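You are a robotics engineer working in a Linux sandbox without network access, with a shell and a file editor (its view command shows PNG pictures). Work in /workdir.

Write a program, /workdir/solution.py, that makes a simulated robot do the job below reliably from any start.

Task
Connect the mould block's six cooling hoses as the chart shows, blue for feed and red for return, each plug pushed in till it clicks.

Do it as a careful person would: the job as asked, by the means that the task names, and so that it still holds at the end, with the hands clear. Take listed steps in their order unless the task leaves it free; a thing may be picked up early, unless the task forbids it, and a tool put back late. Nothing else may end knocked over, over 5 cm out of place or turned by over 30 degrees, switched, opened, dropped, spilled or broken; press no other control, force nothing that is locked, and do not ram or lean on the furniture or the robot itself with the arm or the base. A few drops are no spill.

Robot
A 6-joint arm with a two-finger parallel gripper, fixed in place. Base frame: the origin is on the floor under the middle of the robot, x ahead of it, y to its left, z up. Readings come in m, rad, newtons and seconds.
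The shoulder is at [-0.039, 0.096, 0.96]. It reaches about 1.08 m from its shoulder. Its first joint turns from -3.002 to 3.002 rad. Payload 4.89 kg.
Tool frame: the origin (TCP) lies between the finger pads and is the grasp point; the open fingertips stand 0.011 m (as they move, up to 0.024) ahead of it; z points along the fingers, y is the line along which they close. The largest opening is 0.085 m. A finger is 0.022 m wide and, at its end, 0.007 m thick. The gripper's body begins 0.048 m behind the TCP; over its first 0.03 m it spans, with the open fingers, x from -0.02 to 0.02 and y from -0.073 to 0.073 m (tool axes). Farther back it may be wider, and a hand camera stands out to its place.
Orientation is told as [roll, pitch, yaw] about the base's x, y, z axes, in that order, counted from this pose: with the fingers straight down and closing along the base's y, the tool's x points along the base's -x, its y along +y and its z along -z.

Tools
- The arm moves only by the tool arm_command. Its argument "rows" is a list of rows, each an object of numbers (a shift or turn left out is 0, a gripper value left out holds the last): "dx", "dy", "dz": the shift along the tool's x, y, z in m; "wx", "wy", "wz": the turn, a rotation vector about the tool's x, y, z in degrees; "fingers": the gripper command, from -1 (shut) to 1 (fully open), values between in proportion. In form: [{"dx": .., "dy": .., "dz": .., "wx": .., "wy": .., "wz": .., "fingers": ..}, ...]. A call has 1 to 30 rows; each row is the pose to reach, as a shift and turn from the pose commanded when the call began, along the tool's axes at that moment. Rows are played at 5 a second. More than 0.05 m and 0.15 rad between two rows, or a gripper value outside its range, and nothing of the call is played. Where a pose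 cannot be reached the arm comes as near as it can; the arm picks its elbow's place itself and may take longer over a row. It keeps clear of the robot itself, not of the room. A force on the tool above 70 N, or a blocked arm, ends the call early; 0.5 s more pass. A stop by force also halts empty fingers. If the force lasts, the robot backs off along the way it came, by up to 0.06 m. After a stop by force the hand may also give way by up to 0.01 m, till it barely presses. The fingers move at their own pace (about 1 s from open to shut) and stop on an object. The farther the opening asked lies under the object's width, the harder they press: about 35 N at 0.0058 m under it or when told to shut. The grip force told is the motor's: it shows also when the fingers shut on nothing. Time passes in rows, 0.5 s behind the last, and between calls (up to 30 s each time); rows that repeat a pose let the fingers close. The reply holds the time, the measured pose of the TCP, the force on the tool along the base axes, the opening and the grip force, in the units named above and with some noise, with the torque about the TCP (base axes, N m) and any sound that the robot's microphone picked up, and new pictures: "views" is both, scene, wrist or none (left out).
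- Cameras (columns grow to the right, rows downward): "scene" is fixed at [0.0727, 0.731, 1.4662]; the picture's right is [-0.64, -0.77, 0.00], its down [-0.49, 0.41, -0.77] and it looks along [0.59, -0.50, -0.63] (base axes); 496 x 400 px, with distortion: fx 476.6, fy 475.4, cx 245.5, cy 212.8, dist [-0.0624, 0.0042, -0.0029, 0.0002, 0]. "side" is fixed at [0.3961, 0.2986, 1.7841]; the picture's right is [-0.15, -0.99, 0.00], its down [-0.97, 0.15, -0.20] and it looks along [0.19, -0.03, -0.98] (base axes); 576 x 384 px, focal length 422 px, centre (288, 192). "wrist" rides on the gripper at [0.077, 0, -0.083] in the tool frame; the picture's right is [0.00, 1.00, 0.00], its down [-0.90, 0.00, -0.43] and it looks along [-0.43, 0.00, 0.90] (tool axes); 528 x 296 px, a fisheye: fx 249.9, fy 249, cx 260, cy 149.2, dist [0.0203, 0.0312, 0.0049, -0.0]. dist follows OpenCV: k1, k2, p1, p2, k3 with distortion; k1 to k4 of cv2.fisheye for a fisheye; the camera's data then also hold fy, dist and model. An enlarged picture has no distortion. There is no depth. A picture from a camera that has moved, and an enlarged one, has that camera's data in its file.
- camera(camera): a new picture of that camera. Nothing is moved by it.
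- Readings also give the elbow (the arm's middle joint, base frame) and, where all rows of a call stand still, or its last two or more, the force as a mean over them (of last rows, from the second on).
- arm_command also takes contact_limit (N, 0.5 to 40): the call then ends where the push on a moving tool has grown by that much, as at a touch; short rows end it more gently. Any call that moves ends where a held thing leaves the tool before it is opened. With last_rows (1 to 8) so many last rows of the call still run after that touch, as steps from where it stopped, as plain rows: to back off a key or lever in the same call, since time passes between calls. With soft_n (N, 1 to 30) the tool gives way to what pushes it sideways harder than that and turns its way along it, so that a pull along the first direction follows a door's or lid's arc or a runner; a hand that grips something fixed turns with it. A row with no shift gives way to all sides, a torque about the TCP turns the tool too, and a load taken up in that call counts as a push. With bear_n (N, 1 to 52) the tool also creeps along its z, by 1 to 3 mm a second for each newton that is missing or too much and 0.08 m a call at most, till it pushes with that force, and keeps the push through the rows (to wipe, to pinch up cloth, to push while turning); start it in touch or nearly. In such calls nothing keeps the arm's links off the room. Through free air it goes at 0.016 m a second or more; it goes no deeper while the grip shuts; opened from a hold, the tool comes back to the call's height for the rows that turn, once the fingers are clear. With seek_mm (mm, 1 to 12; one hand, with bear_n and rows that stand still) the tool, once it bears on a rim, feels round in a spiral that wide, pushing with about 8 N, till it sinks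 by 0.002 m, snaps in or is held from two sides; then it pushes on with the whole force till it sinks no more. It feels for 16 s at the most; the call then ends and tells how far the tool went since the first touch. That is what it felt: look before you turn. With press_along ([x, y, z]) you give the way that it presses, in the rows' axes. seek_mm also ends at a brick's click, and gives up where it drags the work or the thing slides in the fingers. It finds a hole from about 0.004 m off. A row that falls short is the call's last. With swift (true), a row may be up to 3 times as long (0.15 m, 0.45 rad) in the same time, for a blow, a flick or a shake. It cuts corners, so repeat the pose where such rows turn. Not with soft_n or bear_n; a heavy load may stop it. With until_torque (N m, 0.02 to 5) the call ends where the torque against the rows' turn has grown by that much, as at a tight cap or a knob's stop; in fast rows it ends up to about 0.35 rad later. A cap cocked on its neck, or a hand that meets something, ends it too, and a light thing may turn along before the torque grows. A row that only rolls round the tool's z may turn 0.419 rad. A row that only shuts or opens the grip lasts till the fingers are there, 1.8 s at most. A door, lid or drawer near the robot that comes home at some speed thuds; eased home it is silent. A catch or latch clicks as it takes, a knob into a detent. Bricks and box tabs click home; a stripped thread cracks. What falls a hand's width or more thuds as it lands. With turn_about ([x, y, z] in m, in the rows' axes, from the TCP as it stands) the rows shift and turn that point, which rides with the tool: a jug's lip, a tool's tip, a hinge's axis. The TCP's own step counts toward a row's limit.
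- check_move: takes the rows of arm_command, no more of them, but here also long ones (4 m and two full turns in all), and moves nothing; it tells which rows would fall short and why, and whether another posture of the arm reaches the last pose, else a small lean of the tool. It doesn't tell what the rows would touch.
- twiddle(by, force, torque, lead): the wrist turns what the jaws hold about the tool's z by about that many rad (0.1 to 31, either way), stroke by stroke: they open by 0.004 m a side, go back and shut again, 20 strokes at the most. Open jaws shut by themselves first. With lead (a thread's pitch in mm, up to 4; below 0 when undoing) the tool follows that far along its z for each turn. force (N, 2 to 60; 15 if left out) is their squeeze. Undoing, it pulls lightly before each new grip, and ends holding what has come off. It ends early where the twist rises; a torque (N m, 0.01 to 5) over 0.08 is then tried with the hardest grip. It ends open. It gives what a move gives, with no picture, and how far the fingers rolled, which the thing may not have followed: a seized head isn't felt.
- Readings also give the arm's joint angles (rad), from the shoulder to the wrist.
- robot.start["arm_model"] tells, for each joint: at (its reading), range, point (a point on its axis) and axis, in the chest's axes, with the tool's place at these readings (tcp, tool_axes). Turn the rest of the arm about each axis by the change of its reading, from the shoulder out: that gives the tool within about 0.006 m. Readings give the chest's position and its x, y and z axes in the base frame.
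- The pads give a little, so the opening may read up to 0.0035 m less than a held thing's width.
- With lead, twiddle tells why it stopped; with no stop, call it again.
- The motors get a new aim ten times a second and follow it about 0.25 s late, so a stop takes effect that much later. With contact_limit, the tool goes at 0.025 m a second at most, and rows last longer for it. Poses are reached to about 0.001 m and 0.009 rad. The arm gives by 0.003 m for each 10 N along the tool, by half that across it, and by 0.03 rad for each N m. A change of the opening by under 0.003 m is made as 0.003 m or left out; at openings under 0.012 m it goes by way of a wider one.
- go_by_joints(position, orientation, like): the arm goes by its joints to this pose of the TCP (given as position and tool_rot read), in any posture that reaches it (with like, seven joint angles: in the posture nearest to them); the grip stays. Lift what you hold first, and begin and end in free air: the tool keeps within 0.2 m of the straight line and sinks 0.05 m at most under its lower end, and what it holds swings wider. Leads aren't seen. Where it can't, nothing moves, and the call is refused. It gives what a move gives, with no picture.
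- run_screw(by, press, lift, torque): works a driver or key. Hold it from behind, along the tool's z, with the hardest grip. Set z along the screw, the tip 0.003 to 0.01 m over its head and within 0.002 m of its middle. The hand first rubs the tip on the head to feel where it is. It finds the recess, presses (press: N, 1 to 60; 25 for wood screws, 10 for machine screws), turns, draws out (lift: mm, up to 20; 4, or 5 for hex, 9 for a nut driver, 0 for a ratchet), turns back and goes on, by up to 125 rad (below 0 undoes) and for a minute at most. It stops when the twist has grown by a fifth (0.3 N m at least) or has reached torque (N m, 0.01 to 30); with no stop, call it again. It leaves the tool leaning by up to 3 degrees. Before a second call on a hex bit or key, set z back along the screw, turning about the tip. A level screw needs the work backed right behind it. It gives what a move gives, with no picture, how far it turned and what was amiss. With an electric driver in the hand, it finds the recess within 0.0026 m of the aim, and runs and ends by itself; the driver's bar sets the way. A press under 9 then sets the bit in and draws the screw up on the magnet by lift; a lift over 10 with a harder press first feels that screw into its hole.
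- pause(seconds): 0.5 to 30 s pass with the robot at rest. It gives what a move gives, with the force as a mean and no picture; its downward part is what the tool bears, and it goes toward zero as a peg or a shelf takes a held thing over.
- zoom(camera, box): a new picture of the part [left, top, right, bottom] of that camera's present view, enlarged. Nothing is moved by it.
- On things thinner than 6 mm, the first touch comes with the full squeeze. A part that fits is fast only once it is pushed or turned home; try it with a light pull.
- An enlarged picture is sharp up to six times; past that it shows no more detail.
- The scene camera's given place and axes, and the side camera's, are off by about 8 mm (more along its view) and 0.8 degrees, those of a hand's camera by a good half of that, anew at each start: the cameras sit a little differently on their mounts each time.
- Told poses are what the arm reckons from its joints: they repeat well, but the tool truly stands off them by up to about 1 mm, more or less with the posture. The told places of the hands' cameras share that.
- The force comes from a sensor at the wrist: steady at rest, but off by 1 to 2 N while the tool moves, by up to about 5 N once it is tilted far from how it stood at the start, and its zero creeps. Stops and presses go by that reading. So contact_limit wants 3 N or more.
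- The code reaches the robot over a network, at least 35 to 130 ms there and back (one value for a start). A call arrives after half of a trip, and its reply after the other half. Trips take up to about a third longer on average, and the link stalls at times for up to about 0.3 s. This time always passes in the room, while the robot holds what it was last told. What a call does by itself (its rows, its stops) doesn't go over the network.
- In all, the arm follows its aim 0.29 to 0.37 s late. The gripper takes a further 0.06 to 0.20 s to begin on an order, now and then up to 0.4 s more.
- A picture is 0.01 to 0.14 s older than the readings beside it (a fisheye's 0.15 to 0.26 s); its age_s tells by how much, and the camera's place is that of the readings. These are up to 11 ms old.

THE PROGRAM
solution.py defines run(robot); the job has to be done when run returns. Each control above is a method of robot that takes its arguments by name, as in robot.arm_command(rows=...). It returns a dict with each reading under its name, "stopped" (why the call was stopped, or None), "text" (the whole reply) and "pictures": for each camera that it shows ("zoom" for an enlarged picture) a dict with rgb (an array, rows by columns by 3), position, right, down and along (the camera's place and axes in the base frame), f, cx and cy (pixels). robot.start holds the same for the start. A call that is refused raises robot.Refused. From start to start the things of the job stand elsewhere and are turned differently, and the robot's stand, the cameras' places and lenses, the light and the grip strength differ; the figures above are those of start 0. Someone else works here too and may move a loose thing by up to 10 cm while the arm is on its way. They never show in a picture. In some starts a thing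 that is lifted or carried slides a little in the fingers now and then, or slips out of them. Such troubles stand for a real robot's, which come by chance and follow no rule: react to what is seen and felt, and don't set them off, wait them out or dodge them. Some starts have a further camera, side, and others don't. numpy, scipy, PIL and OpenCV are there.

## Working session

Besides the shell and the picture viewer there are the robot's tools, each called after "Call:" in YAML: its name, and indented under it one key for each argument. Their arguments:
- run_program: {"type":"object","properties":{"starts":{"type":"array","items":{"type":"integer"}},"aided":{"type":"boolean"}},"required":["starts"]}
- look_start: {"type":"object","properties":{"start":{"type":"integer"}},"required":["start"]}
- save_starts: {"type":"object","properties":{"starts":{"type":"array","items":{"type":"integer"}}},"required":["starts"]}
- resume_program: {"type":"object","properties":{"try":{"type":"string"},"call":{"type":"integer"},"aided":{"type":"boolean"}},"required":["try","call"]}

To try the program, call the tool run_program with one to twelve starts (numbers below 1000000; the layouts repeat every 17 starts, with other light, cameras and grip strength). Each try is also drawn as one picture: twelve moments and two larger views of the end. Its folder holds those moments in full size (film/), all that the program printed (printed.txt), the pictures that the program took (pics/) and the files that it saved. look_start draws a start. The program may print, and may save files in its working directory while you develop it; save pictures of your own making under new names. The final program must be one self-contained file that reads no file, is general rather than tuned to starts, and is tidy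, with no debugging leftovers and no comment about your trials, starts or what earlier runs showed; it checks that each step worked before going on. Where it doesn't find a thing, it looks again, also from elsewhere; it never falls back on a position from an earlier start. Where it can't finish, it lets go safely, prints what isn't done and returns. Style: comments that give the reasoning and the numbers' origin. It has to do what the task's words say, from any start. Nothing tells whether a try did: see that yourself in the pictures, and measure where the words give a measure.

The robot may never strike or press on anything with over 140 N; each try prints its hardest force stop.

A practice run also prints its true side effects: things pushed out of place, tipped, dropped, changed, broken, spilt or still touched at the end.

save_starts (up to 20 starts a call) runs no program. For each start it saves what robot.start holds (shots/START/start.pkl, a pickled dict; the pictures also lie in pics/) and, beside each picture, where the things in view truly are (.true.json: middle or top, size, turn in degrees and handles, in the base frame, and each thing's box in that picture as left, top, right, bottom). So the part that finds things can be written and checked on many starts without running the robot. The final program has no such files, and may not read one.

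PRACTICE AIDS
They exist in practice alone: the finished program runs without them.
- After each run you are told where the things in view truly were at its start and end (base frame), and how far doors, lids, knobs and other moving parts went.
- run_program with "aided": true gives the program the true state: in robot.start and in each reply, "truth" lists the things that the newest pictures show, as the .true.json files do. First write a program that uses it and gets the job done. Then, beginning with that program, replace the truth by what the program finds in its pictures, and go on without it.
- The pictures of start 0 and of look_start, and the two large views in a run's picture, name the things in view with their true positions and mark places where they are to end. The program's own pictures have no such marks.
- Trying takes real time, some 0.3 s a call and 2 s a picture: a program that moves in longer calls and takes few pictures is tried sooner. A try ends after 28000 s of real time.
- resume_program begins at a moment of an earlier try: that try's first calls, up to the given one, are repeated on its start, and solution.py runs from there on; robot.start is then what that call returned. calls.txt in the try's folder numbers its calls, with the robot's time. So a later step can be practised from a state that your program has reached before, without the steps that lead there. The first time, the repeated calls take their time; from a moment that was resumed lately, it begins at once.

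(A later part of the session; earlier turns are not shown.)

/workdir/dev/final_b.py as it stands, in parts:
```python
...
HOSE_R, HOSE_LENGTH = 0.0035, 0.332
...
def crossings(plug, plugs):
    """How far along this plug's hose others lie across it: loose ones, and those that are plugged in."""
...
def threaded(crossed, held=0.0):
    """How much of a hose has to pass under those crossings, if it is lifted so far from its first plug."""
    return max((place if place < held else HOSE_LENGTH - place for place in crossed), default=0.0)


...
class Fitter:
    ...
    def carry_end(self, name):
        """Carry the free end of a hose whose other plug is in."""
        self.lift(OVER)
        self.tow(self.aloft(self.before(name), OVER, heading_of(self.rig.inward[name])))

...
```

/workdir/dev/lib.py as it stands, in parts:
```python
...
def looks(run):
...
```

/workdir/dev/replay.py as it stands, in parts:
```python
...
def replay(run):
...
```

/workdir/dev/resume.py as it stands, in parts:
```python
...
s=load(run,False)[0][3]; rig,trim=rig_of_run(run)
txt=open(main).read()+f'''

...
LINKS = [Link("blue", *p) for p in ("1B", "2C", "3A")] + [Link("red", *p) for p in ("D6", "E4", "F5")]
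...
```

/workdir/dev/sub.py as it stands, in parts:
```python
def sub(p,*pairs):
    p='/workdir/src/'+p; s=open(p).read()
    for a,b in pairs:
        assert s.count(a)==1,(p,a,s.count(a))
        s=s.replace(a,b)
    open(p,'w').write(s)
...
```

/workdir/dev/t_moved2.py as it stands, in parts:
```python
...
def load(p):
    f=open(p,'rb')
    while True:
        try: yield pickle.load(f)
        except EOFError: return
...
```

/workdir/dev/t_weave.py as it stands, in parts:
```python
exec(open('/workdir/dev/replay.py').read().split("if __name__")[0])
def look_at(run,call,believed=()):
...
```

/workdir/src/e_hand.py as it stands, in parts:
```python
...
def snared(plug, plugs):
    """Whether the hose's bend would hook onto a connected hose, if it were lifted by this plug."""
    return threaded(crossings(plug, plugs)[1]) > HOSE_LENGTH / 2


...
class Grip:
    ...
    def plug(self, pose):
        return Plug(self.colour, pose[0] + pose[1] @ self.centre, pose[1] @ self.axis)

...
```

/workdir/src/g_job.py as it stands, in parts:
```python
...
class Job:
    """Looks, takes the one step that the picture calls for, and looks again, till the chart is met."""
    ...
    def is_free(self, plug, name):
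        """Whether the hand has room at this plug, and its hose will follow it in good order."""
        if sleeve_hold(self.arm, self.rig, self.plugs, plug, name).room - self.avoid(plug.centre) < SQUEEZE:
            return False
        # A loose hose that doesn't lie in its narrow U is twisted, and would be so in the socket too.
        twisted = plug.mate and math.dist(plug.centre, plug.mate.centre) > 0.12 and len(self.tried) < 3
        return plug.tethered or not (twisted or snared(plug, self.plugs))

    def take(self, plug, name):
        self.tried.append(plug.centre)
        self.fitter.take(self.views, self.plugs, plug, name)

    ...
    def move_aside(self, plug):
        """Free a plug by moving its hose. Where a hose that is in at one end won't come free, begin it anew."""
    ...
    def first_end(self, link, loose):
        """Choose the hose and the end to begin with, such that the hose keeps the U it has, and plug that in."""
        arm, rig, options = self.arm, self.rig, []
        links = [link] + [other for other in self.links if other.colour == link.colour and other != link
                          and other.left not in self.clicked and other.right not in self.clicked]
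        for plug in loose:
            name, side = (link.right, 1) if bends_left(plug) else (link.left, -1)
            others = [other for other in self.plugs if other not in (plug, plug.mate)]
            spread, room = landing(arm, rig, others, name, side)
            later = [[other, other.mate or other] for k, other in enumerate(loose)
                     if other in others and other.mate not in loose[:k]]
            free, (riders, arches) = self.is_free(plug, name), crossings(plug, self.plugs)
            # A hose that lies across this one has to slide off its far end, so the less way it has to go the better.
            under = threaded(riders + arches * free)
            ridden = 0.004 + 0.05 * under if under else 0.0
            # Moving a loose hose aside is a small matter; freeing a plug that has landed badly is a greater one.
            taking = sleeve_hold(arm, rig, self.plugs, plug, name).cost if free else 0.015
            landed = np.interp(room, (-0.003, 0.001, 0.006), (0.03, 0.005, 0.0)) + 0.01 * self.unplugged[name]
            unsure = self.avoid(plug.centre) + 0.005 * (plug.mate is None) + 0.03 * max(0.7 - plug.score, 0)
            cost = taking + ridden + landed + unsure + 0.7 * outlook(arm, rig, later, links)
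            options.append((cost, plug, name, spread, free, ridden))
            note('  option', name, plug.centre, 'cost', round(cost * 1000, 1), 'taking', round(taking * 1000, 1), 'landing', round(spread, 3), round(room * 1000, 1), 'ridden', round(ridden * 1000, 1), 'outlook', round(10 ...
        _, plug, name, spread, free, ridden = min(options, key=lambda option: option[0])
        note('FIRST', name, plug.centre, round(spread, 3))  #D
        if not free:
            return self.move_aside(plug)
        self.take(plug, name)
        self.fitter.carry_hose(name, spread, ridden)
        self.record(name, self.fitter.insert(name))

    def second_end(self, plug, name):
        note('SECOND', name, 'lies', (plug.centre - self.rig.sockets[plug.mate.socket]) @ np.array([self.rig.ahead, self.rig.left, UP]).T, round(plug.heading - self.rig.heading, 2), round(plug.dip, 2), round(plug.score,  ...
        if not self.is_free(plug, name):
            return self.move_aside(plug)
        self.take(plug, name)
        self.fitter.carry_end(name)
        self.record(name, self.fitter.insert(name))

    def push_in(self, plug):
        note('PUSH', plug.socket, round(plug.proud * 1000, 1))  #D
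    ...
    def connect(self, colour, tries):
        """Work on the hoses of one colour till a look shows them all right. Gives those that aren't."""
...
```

View /workdir/view/g.png

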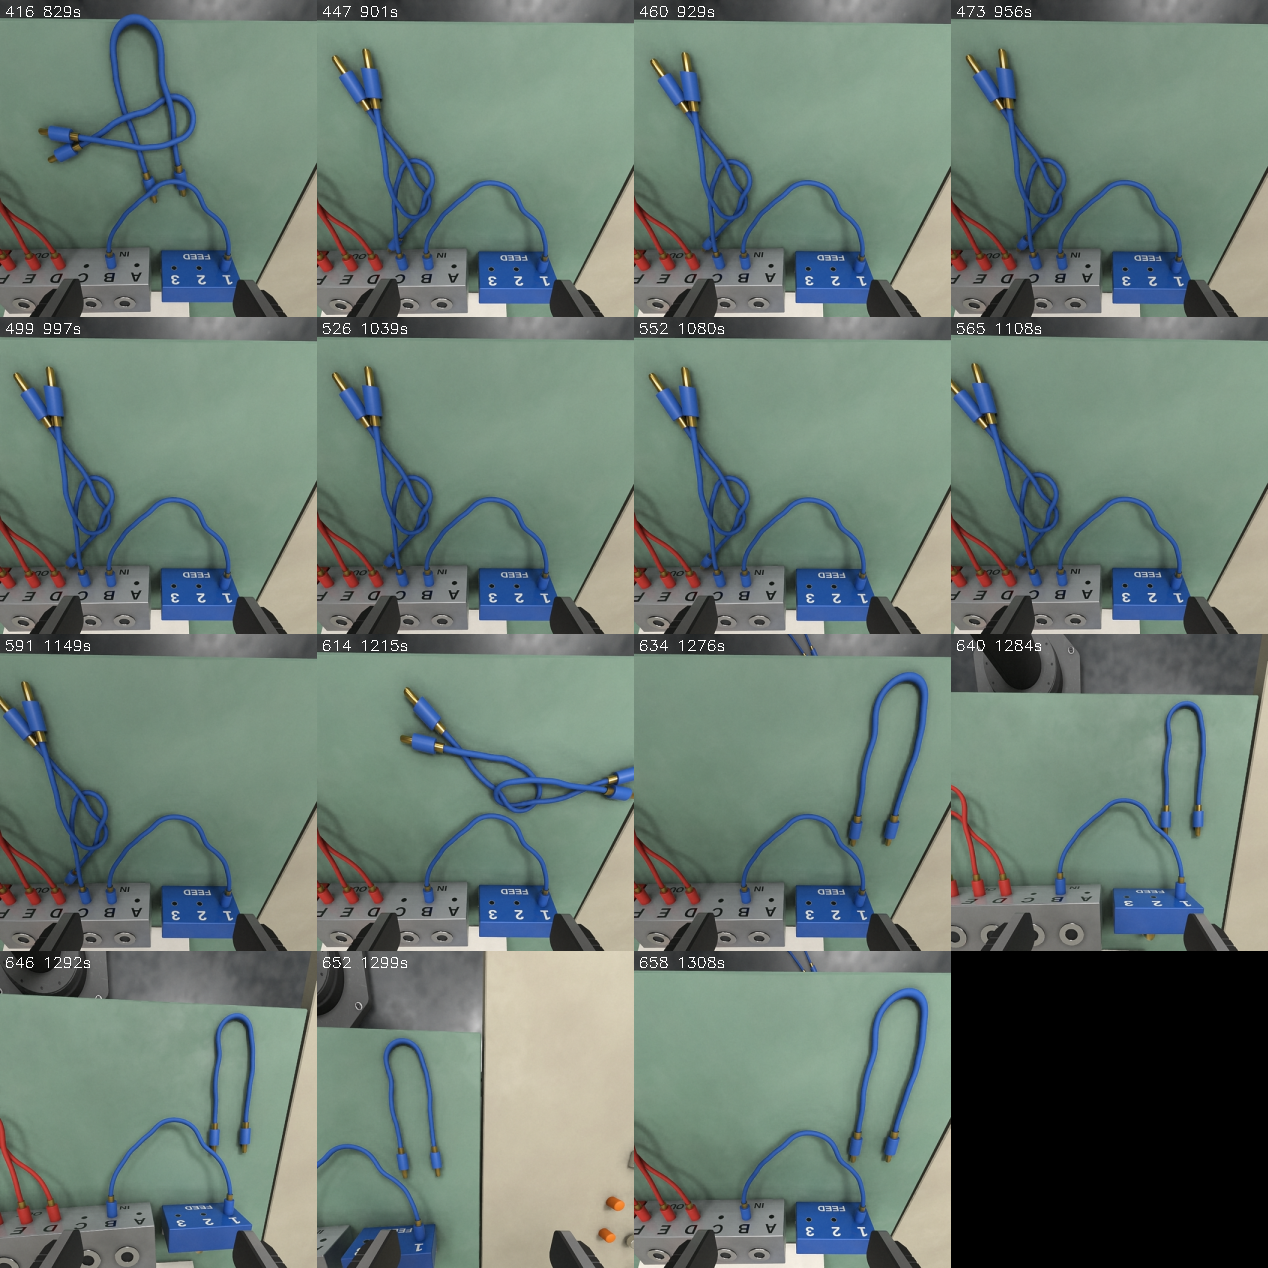

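```bash
cd /workdir && cp -r src dev/src_029 && cat > dev/t_riders.py <<'E'
exec(open('/workdir/dev/lib.py').read())
VERBOSE=False
import re
tot=0
for d in sorted(glob.glob('/workdir/runs/02[0-6]*/looks.pkl')):
    run=d.split('/')[-2]
    notes=open(f'/workdir/runs/{run}/notes.txt').read()
    for n,k,P in looks(run):
        acts=re.findall(rf'^\[{n}\] (FIRST|SECOND|ASIDE|UNPLUG|DOUBT|PUSH)',notes,re.M)
        if 'SECOND' in acts:
            tot+=1
            for p in P:
                if p.tethered and not p.socket and crossings(p,P)[0]: print('tethered ridden',run,n,acts,np.round(crossings(p,P)[0],3))
        if 'FIRST' in acts:
            c=np.array([float(x) for x in re.search(rf'^\[{n}\] FIRST \S+ \[([^\]]*)\]',notes,re.M)[1].split()])
            p=min(P,key=lambda p:np.linalg.norm(p.centre-c))
            l,f=crossings(p,P)
            if l: print('first ridden',run,int(run.split('start')[1])%17,n,acts,np.round(l,3),np.round(f,3),'threaded',round(threaded(l),3))
print(tot)
E
python3 dev/t_riders.py; sed -n '/^class Plug/,/^def /p' src/d_hoses.py; grep -n "HOSE_LENGTH =" src/*
```

```text
first ridden 020_start28 11 124 ['FIRST'] [0.215] [] threaded 0.117
first ridden 020_start30 13 372 ['FIRST', 'ASIDE'] [0.04  0.075 0.295] [] threaded 0.292
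first ridden 020_start30 13 633 ['FIRST', 'ASIDE'] [0.175] [] threaded 0.157
tethered ridden 020_start33 529 ['SECOND'] [0.315]
first ridden 020_start33 16 575 ['FIRST', 'ASIDE'] [0.2] [0.23 0.23] threaded 0.132
first ridden 020_start40 6 75 ['FIRST'] [0.24] [] threaded 0.092
first ridden 021_start47 13 251 ['FIRST', 'ASIDE'] [0.205] [] threaded 0.127
first ridden 024_start34 0 23 ['FIRST'] [0.245] [] threaded 0.087
first ridden 024_start36 2 131 ['FIRST', 'ASIDE'] [0.155] [0.015] threaded 0.177
first ridden 024_start57 6 77 ['FIRST'] [0.24] [] threaded 0.092
first ridden 024_start58 7 304 ['FIRST', 'ASIDE'] [0.055 0.105 0.25  0.295] [0.085 0.285] threaded 0.277
first ridden 024_start64 13 262 ['FIRST', 'ASIDE'] [0.04  0.075 0.295] [] threaded 0.292
first ridden 025_start109 7 283 ['FIRST', 'ASIDE'] [0.045 0.095 0.255 0.295] [0.065 0.295] threaded 0.287
first ridden 025_start115 13 265 ['FIRST', 'ASIDE'] [0.205] [] threaded 0.127
first ridden 026_start0 0 23 ['FIRST'] [0.245] [] threaded 0.087
first ridden 026_start2 2 190 ['FIRST', 'ASIDE'] [0.15] [0.01] threaded 0.182
313
class Plug:
    def __init__(self, colour, centre, axis, score=1.0):
        self.colour, self.centre, self.axis, self.score = colour, centre, axis, score
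        self.socket = None                   # the socket that its nose is in
        self.proud = 0.0                     # the gap there between sleeve and face
        self.mate = None                     # the plug at the hose's other end
        self.hose = self.at(FERRULE_END)[None]           # its hose's middle line, from the ferrule on

    def at(self, along):
        return self.centre + np.multiply.outer(along, self.axis)

    @property
    def heading(self):
        return heading_of(self.axis)

    @property
    def dip(self):
        return -math.asin(self.axis[2])

    @property
    def tethered(self):
        return bool(self.mate and self.mate.socket)

    def join(self, mate, hose):
        self.mate, self.hose, mate.mate, mate.hose = mate, hose, self, hose[::-1]

    def balls(self):
        """The plug as a row of balls: (x, y, z, radius)."""
        along = np.array([-0.019, -0.009, -0.003, 0.003, 0.009, 0.018, 0.025])
        return np.c_[self.at(along), [FERRULE_R] + [SLEEVE_R] * 4 + [NOSE_R] * 2]


def ring(alongs, radius, degrees):
src/a_head.py:41:HOSE_R, HOSE_LENGTH = 0.0035, 0.332
```

```bash
cd /workdir && cat dev/t_plan.py dev/sub.py; cat src/b_arm.py; grep -E "^\[(283|304)\]" runs/025_start109/notes.txt runs/024_start58/notes.txt | cut -c1-230; python3 dev/plan.py 025_start109:283,304,305,306,307,308 024_start58:304 020_start33:529 024_start36:131 024_start34:23 c2
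```

```text
"""first choices on the stored looks of the 010 layouts, and reach at the landing"""
exec(open('/workdir/dev/plan.py').read().split("if __name__")[0])
LINKS = [Link("blue", *p) for p in ("1B", "2C", "3A")] + [Link("red", *p) for p in ("D6", "E4", "F5")]
D={}
for f in glob.glob('/tmp/over_*.pkl'): D.update(pickle.load(open(f,'rb')))
class Stop(Exception): pass
for run in sorted({k[0] for k in D},key=lambda r:int(r.split('start')[1])):
    rig,trim=rig_of_run(run); s=load(run)[0][3]
    class R: start=s
    arm=Arm(R); job=Job(arm,rig,LINKS); f=job.fitter
    f.grip=Grip(Plug('',np.zeros(3),level(0)),(np.array([-0.01,0,0.018]),hand(0,0.26)))
    short=[round(1000*np.linalg.norm((f.grip.plug(f.aloft(rig.sockets[n]-0.03*rig.ahead,HANG,rig.heading,TILT)).centre-rig.sockets[n]+0.03*rig.ahead)[:2])) for n in '12AC6']
    print(run,'pulled in',short)
    for colour in ('red','blue'):
        best=max([D[run,n] for n in (23,29,35)],key=lambda P:sum(d['colour']==colour and d['mate'] is not None and d['centre'][2]<rig.bench+0.04 for d in P)-0.1*len(P))
        ps=[Plug(d['colour'],d['centre'],d['axis'],d['score']) for d in best]
        for p,d in zip(ps,best): p.socket,p.hose,p.mate=d['socket'],d['hose'],None if d['mate'] is None else ps[d['mate']]
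        job.plugs=ps; link=[l for l in job.links if l.colour==colour][0]; rec=[]
        note=lambda *a: rec.append(a)
        def take(*a): raise Stop
        job.take=take; t0=time.time()
        try: job.first_end(link,[p for p in ps if p.colour==colour and p.mate])
        except Stop: pass
        o=sorted([a for a in rec if a[0]=='  option'],key=lambda a:a[4])
        print('  ',colour,f'{time.time()-t0:.1f}s',' | '.join(f"{a[1]} s{round(-1000*(a[2]-rig.sockets['1'])@rig.left)} c{a[4]} room{a[6]:.0f} land{a[8]*1000:.0f}/{a[9]:.0f} rid{a[11]:.0f} out{a[13]:.0f}" for a in o[:3]))
def sub(p,*pairs):
    p='/workdir/src/'+p; s=open(p).read()
    for a,b in pairs:
        assert s.count(a)==1,(p,a,s.count(a))
        s=s.replace(a,b)
    open(p,'w').write(s)
def between(p,a,b,new):
    p='/workdir/src/'+p; s=open(p).read()
    assert s.count(a)==1,(p,a,s.count(a))
    i=s.index(a); j=s.index(b,i) if b else len(s)
    open(p,'w').write(s[:i]+new+s[j:])


# ---------------------------------------------------------------- the arm

FINGERS_DOWN = np.diag([-1.0, 1.0, -1.0])
CAMERA_AT = np.array([0.077, 0.0, -0.083])       # in the tool frame, as told
CAMERA_ALONG = unit([-0.43, 0.0, 0.90])
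WIDEST = 0.085

# Parts of the hand camera's picture to enlarge, as shares of its width and height.
WIDE_BOX = (0.21, 0.0, 0.78, 0.50)               # 75 degrees across, mostly clear of the fingers
FACE_BOX = (0.25, 0.0, 0.74, 0.68)               # 65 degrees across
NEAR_BOX = (0.32, 0.20, 0.66, 0.80)              # a plug just under the fingers
HELD_BOX = (0.37, 0.47, 0.616, 0.91)             # a held plug and the socket ahead of it


def hand(heading, lean=0.0, roll=0.0):
    """Tool axes: camera on the robot's side, finger tips leaning forward by lean."""
    return Rotation.from_euler("ZYX", [heading, -lean, roll]).as_matrix() @ FINGERS_DOWN


def tip_reach(opening):
    """How far the tips stand ahead of the TCP: the told 11 mm open and 24 mm shut, on the linkage's arc."""
    return 0.024 - 0.013 * (opening / WIDEST) ** 2.2


def mask_fingers(view, pose, opening):
    half, tip = opening / 2, tip_reach(opening)
    for side in (-1, 1):
        corners = [(x, side * (half + out), tip - up) for x in (-0.011, 0.011)
                   for out, up in ((0.001, 0), (0.011, 0), (0.001, 0.04), (0.024, 0.045))]
        cv2.fillConvexPoly(view.clear, cv2.convexHull(np.int32(view.project(pose[0] + corners @ pose[1].T))), 0)
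    return view


class Arm:
    """Moves in base coordinates. A pose is (TCP position, tool axes as columns)."""

    def __init__(self, robot):
        self.robot = robot
        self.reading = robot.start
        self.aim = self.pose                 # rows count from the commanded pose, so keep it
        self.trim = np.zeros(6)
        self.jaws_middle = 0.0               # where along the tool's y the camera sees it
        self.sounds = ""
        self.frame = np.array(robot.start["pictures"]["wrist"]["rgb"].shape[1::-1])
        # The arm's lengths, from its model: three parallel joints between a turning base and an offset wrist.
        model = robot.start["arm_model"]
        point, axis, tcp = (np.array(model[k], float) for k in ("point", "axis", "tcp"))
        wrist = point[6] + axis[6] * ((point[5] - point[6]) @ axis[6])
        self.base = np.array(robot.start["chest position"]) + point[0]
        self.span = sum(np.linalg.norm(np.cross(point[j] - point[i], axis[1])) for i, j in ((1, 3), (3, 4)))
        self.offset = (wrist - point[0]) @ axis[1]
        self.knuckle = np.linalg.norm(np.cross(wrist - point[4], axis[1]))
        self.hand_length = np.linalg.norm(tcp - wrist)

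    @property
    def pose(self):
        axes = Rotation.from_euler("xyz", self.reading["tool_rot"]).as_matrix() @ FINGERS_DOWN
        return np.array(self.reading["position"], float), axes

    @property
    def force(self):
        return np.array(self.reading.get("mean force") or self.reading["ft_force"], float)

    @property
    def width(self):
        return self.reading["width"]

    def spare(self, pose):
        """How much further upper arm and forearm could stretch at this pose (m); below 0 it is out of reach."""
        wrist = pose[0] - self.hand_length * pose[1][:, 2] - self.base
        radius = max(np.linalg.norm(wrist[:2]), self.offset + 1e-3)
        across = left_of(level(heading_of(wrist) - math.asin(self.offset / radius)))
        forearm_end = wrist - self.offset * across + self.knuckle * unit(np.cross(across, pose[1][:, 2]))
        return self.span - np.linalg.norm(forearm_end)

    def rows(self, poses):
        place, axes = self.aim
        steps = [np.r_[axes.T @ (p - place), Rotation.from_matrix(axes.T @ a).as_rotvec(True)] for p, a in poses]
        return [dict(zip(("dx", "dy", "dz", "wx", "wy", "wz"), step.tolist())) for step in steps]

    def go(self, *poses, opening=None, stride=0.045, hold=0, **options):
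        """Go in straight lines through the poses. True unless the move was cut short."""
        path, (place, axes) = [], self.aim
        for goal, goal_axes in poses:
            turn = Rotation.from_matrix(axes.T @ goal_axes).as_rotvec()
            # A row may be 0.05 m and 0.15 rad long; slow moves turn slowly too.
            steps = max(1, math.ceil(max(np.linalg.norm(goal - place) / stride,
                                         np.linalg.norm(turn) / min(0.13, 6 * stride))))
            path += [(place + (goal - place) * k / steps, axes @ Rotation.from_rotvec(turn * k / steps).as_matrix())
                     for k in range(1, steps + 1)]
            place, axes = goal, goal_axes
        path += [(place, axes)] * (hold if path else max(hold, 1))
        self.sounds = ""
        while path:
            part, path = path[:30], path[30:]
            rows = self.rows(part)
            if opening is not None:
                rows = [dict(row, fingers=float(np.clip(2 * opening / WIDEST - 1, -1, 1))) for row in rows]
            try:
                self.reading = self.robot.arm_command(rows=rows, **options)
            except self.robot.Refused as refusal:                # nothing has moved
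                self.reading = dict(self.reading, stopped=f"the move was refused: {refusal}")
                return False
            self.sounds += "".join(line for line in self.reading["text"].splitlines() if line.startswith("heard"))
            self.aim = part[-1]
            # A stop changes the aim by an untold amount. So count from the pose read, once the arm rests unloaded.
            settled = (hold > 1 and not path) or math.dist(self.pose[0], self.aim[0]) > 0.0025
            if self.reading["stopped"] or "bear_n" in options or (settled and np.linalg.norm(self.force) < 4):
                self.aim = self.pose
            if self.reading["stopped"]:
                return False
        return True

    def shifted(self, shift):
        return self.aim[0] + shift, self.aim[1]

    def picture(self, box):
        """An enlarged picture from the hand camera. End the move before it with hold rows: pictures lag."""
        box = [int(round(v)) for v in np.array(box) * np.tile(self.frame, 2)]
        view = View(self.robot.zoom(camera="wrist", box=box)["pictures"]["zoom"], self.trim)
        return mask_fingers(view, self.pose, self.width)

    def look(self, target, distance, box, heading, lean, roll=0.0, spin=0.0):
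        """Picture target from a distance, leaning more than asked where the arm is too short."""
        for more in np.arange(0, 0.8, 0.05):
            axes = hand(heading, lean + more, roll) @ Rotation.from_rotvec(spin * CAMERA_ALONG).as_matrix()
            pose = target - axes @ (distance * CAMERA_ALONG + CAMERA_AT), axes
            if self.spare(pose) > 0.01:
                break
        self.go(pose, hold=3, opening=WIDEST)
        return self.picture(box)
runs/025_start109/notes.txt:[283] LOOK b1B boo boo rD? rE? rF?
runs/025_start109/notes.txt:[283]   option 2 [0.7433 0.5202 0.7482] cost 41.8 taking 15.0 landing -0.075 14.5 ridden 18.4 outlook 12.0
runs/025_start109/notes.txt:[283]   option 2 [0.7339 0.3869 0.7494] cost 53.4 taking 15.0 landing -0.065 -3.9 ridden 0.0 outlook 12.0
runs/025_start109/notes.txt:[283]   option C [0.7152 0.374  0.7487] cost 57.1 taking 7.1 landing 0.06 -8.9 ridden 11.6 outlook 12.0
runs/025_start109/notes.txt:[283]   option C [0.76   0.4734 0.748 ] cost 42.9 taking 15.0 landing 0.11 5.3 ridden 18.8 outlook 12.0
runs/025_start109/notes.txt:[283] FIRST 2 [0.7433 0.5202 0.7482] -0.075
runs/025_start109/notes.txt:[283] ASIDE [0.7433 0.5202 0.7482] hose hold 7.9 0.146 [0.6304 0.428  0.743 ] 0.02 ([np.float64(0.045), np.float64(0.095), np.float64(0.255), np.float64(0.295)], [np.float64(0.065), np.float64(0.295)])
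runs/024_start58/notes.txt:[304] LOOK b1B boo boo rD? rE? rF?
runs/024_start58/notes.txt:[304]   option C [0.7657 0.4697 0.7497] cost 43.4 taking 15.0 landing 0.11 4.8 ridden 18.8 outlook 12.0
runs/024_start58/notes.txt:[304]   option 2 [0.7576 0.5244 0.7492] cost 41.2 taking 15.0 landing -0.075 14.4 ridden 17.8 outlook 12.0
runs/024_start58/notes.txt:[304]   option 2 [0.7348 0.3891 0.7506] cost 53.4 taking 15.0 landing -0.075 -5.7 ridden 0.0 outlook 12.0
runs/024_start58/notes.txt:[304]   option C [0.7161 0.3817 0.7502] cost 53.4 taking 15.0 landing 0.11 -6.8 ridden 0.0 outlook 12.0
runs/024_start58/notes.txt:[304] FIRST 2 [0.7576 0.5244 0.7492] -0.075
runs/024_start58/notes.txt:[304] ASIDE [0.7576 0.5244 0.7492] hose hold 7.8 0.154 [0.6269 0.443  0.7446] -0.0 ([np.float64(0.055), np.float64(0.105), np.float64(0.25), np.float64(0.295)], [np.float64(0.085), np.float64(0.285000000
```

View /workdir/view/g.png

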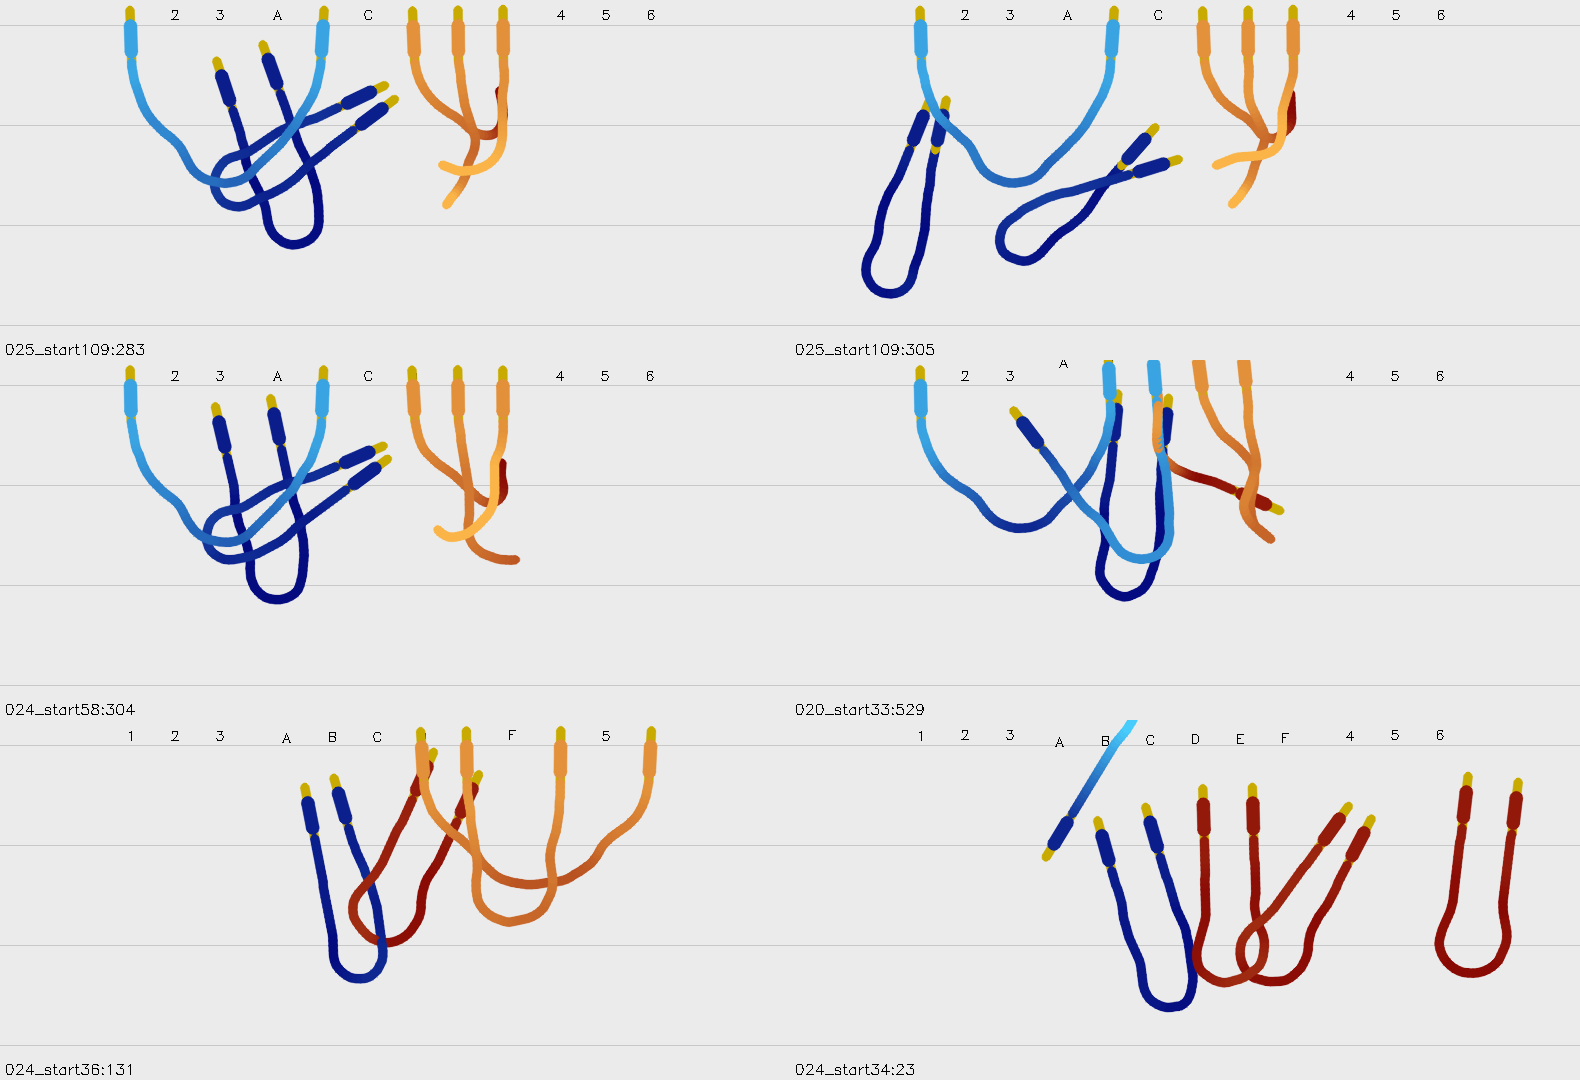

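```bash
cd /workdir && python3 - <<'E'
exec(open('dev/sub.py').read())
sub('e_hand.py',
('''    """Whether the hose's bend would hook onto a connected hose, if it were lifted by this plug."""
    return threaded(crossings(plug, plugs)[1]) > HOSE_LENGTH / 2
''','''    """Whether the hose's bend would hook onto a hose that lies across it, if it were lifted by this plug."""
    return max(map(threaded, crossings(plug, plugs))) > HOSE_LENGTH / 2
'''))
sub('g_job.py',
('''            # A hose that lies across this one has to slide off its far end, so the less way it has to go the better.
            under = threaded(riders + arches * free)
            ridden = 0.004 + 0.05 * under if under else 0.0
''','''            # A hose that lies across this one has to slide off its far end, so the less way it has to go the better.
            # Of two hoses that are woven together, the one that is more often on top disturbs the other less.
            under = threaded(riders + arches * free)
            ridden = 0.002 * (1 + max(len(riders), 1)) + 0.05 * under if under else 0.0
'''),
('''        if not self.is_free(plug, name):
            return self.move_aside(plug)
        self.take(plug, name)
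        self.fitter.carry_end(name)
''','''        if not self.is_free(plug, name):
            # While the socket holds this hose, another that is hooked onto it can be drawn off.
            riders = [other for other in self.plugs if other.mate and not other.socket and crossings(plug, [other])[0]]
            return self.move_aside(riders[0] if riders and len(self.tried) < 3 else plug)
        self.take(plug, name)
        self.fitter.carry_end(name)
'''))
E
cat > dev/resume2.py <<'E'
"""resume2.py run start main.py : like resume.py, for a try without recorder"""
import subprocess
exec(open('/workdir/dev/replay.py').read().split("if __name__")[0])
run,start,main=sys.argv[1:4]
s=pickle.load(open(f'/workdir/shots/{start}/start.pkl','rb')); rig,trim=replay(run)[:2]
src=open('/workdir/dev/resume.py').read()
exec(src[src.index("txt=open(main)"):])
E
cat > dev/m_tangle.py <<'E'
def main(robot, arm, rig):
    job = Job(arm, rig, LINKS)
    job.clicked = list("D6E4F5B1") + CLICKED
    go = arm.go
    def filmed(*poses, **kw):
        done = go(*poses, **kw)
        if job.fitter.grip and arm.width < 0.01: robot.camera(camera="scene")
        return done
    arm.go = filmed
    print(job.connect("blue", Counter()))
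CLICKED = ["C"]
E
sed -n '440,447p;608,614p' runs/029_start217/calls.txt
```

```text
440 889.1 s arm_command
441 890.2 s arm_command
442 891.9 s arm_command
443 896.9 s arm_command
444 899.0 s arm_command
445 899.1 s zoom
446 901.3 s arm_command
447 901.4 s zoom
608 1200.4 s arm_command
609 1201.9 s arm_command
610 1208.4 s arm_command
611 1212.3 s arm_command
612 1212.5 s zoom
613 1214.6 s arm_command
614 1214.7 s zoom
```

Call:
save_starts:
  starts: [217]

```text
shots/217: start.pkl, pics/000_scene.true.json, pics/000_wrist.true.json, pics/000_side.true.json
```

```bash
cd /workdir && python3 - <<'E'
exec(open('dev/sub.py').read())
sub('g_job.py',("if other.mate and not other.socket and crossings(plug, [other])[0]]","if other.mate and crossings(plug, [other])[0]]"))
E
python3 dev/resume2.py 029_start217 217 dev/m_tangle.py
```

```text
1760 lines
```

Call:
resume_program:
  try: "029_start217"
  call: 444
  aided: true

```text
start 217: the program ran to its end; ended at 1443 s after 273 calls; force stops 0; side effects: none; picture: runs/031_start217/film.png
truly, at the start (base frame, m): blue hose middle [0.473, 0.462, 0.745]; blue hose plug middle [0.571, 0.504, 0.748], turned 100.0 degrees; blue hose plug middle [0.579, 0.455, 0.748], turned 100.0 degrees; blue hose middle [0.464, 0.33, 0.748]; blue hose plug middle [0.559, 0.379, 0.749], turned 104.0 degrees; blue hose plug middle [0.57, 0.334, 0.748], turned 106.0 degrees; blue hose middle [0.489, 0.317, 0.754]; blue hose plug middle [0.519, 0.218, 0.749], turned -156.0 degrees; blue hose plug middle [0.495, 0.218, 0.75], turned 171.0 degrees; red hose middle [0.534, 0.154, 0.745]; red hose plug middle [0.635, 0.185, 0.748], turned 94.0 degrees; red hose plug middle [0.638, 0.135, 0.748], turned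 94.0 degrees; red hose middle [0.472, 0.068, 0.745]; red hose plug middle [0.577, 0.079, 0.748], turned 83.0 degrees; red hose plug middle [0.571, 0.029, 0.748], turned 82.0 degrees; red hose middle [0.479, -0.023, 0.745]
truly, at the end (base frame, m): blue hose middle [0.603, 0.365, 0.777]; blue hose plug middle [0.697, 0.464, 0.788], turned 92.0 degrees; blue hose plug middle [0.691, 0.264, 0.788], turned 89.0 degrees; blue hose middle [0.604, 0.319, 0.774]; blue hose plug middle [0.697, 0.419, 0.788], turned 92.0 degrees; blue hose plug middle [0.692, 0.219, 0.788], turned 89.0 degrees; blue hose middle [0.59, 0.344, 0.786]; blue hose plug middle [0.69, 0.308, 0.788], turned -89.0 degrees; blue hose plug middle [0.697, 0.375, 0.788], turned -90.0 degrees; red hose middle [0.594, 0.035, 0.779]; red hose plug middle [0.696, 0.083, 0.788], turned 92.0 degrees; red hose plug middle [0.697, -0.01, 0.788], turned 90.0 degrees; red hose middle [0.609, 0.057, 0.774]; red hose plug middle [0.693, 0.172, 0.788], turned 94.0 degrees; red hose plug middle [0.697, -0.054, 0.788], turned 88.0 degrees; red hose middle [0.594, 0.08, 0.777]
[]
```

```bash
cd /workdir && python3 dev/sum.py 031 | cut -c1-600; grep -E "FIRST|ASIDE|SECOND|UNPLUG|MISHAP|DOUBT|place|LOOK|PUSH|HOME" runs/031_start217/notes.txt | cut -c1-220; python3 dev/plan.py 031_start217 c3 k0.65
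```

```text
031_start217 2<-21,22> ASIDE@7 PUSH@33:1/1.3 2<78,31> DOUBT@84 DOUBT@90 DOUBT@102 A(60) PUSH@142:1/1.4 NOCLICK PUSH@169:1/1.2 3<6,39> ASIDE@195 UNPLUG@195:A NOCLICK @203:pop 3(-55) BLOCKED@234 SEEK@236:5.7>10.0 A<-76,35> BLOCKED@261 SEEK@263:5.1>10.1 | []
[7] LOOK b1B bCo boo rD? rEF
[7] SECOND 2 lies [-0.0225 -0.021  -0.0397] -0.67 0.03 0.57
[7] ASIDE [0.4464 0.2076 0.7498] hose hold 5.1 0.09 [0.533  0.2264 0.7666] -0.24 ([], [np.float64(0.125)])
[16] place (np.float64(0.3), array([-67.6498,  83.8433, -22.2162]), 1.24)
[33] LOOK b1B bCo bo? rD? rE?
[33] PUSH 1 1.3
[53] HOME 1 True
[59] LOOK b1B bCo bo? rD? rE?
[59] SECOND 2 lies [-0.0313  0.0775 -0.0389] 0.29 -0.01 0.93
[78] HOME 2 True
[84] LOOK b1B b2C bo? rD? rEF
[84] DOUBT Link(colour='blue', left='3', right='A')
[90] LOOK b1B b2C bo? rDE
[90] DOUBT Link(colour='blue', left='3', right='A')
[102] LOOK b1B b2C bo? rDE
[102] DOUBT Link(colour='blue', left='3', right='A')
[114] LOOK b1B b2C bo? rDo rE4 rF5
[114] FIRST A [0.4773 0.2674 0.7506] 0.06
[136] HOME A True
[142] LOOK b1B b2C bAo rD? rE?
[142] PUSH 1 1.4
[163] HOME 1 False
[169] LOOK b1B b2C bAo rD? rEF
[169] PUSH 1 1.2
[189] HOME 1 True
[195] LOOK b1B b2C bAo rD? rE?
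[195] SECOND 3 lies [-0.0391  0.0061 -0.0343] 0.1 0.3 0.59
[195] ASIDE [0.6614 0.3148 0.7546] hose hold -7.7 0.062 [0.6018 0.3047 0.7681] 0.2 ([], [])
[195] UNPLUG A
[202] HOME A False
[203] place (np.float64(2.9), array([-182.2735,  -56.0244,  -40.0776]), -1.53)
[217] LOOK b1B b2C boo rD? rE?
[217] FIRST 3 [0.504  0.2496 0.7499] -0.055
[241] HOME 3 True
[247] LOOK b1B b2C b3o rD? rE?
[247] SECOND A lies [-0.0353 -0.0755 -0.0368] -0.27 0.18 0.81
[268] HOME A True
[274] LOOK b1B b2C b3A rD? rE?
```

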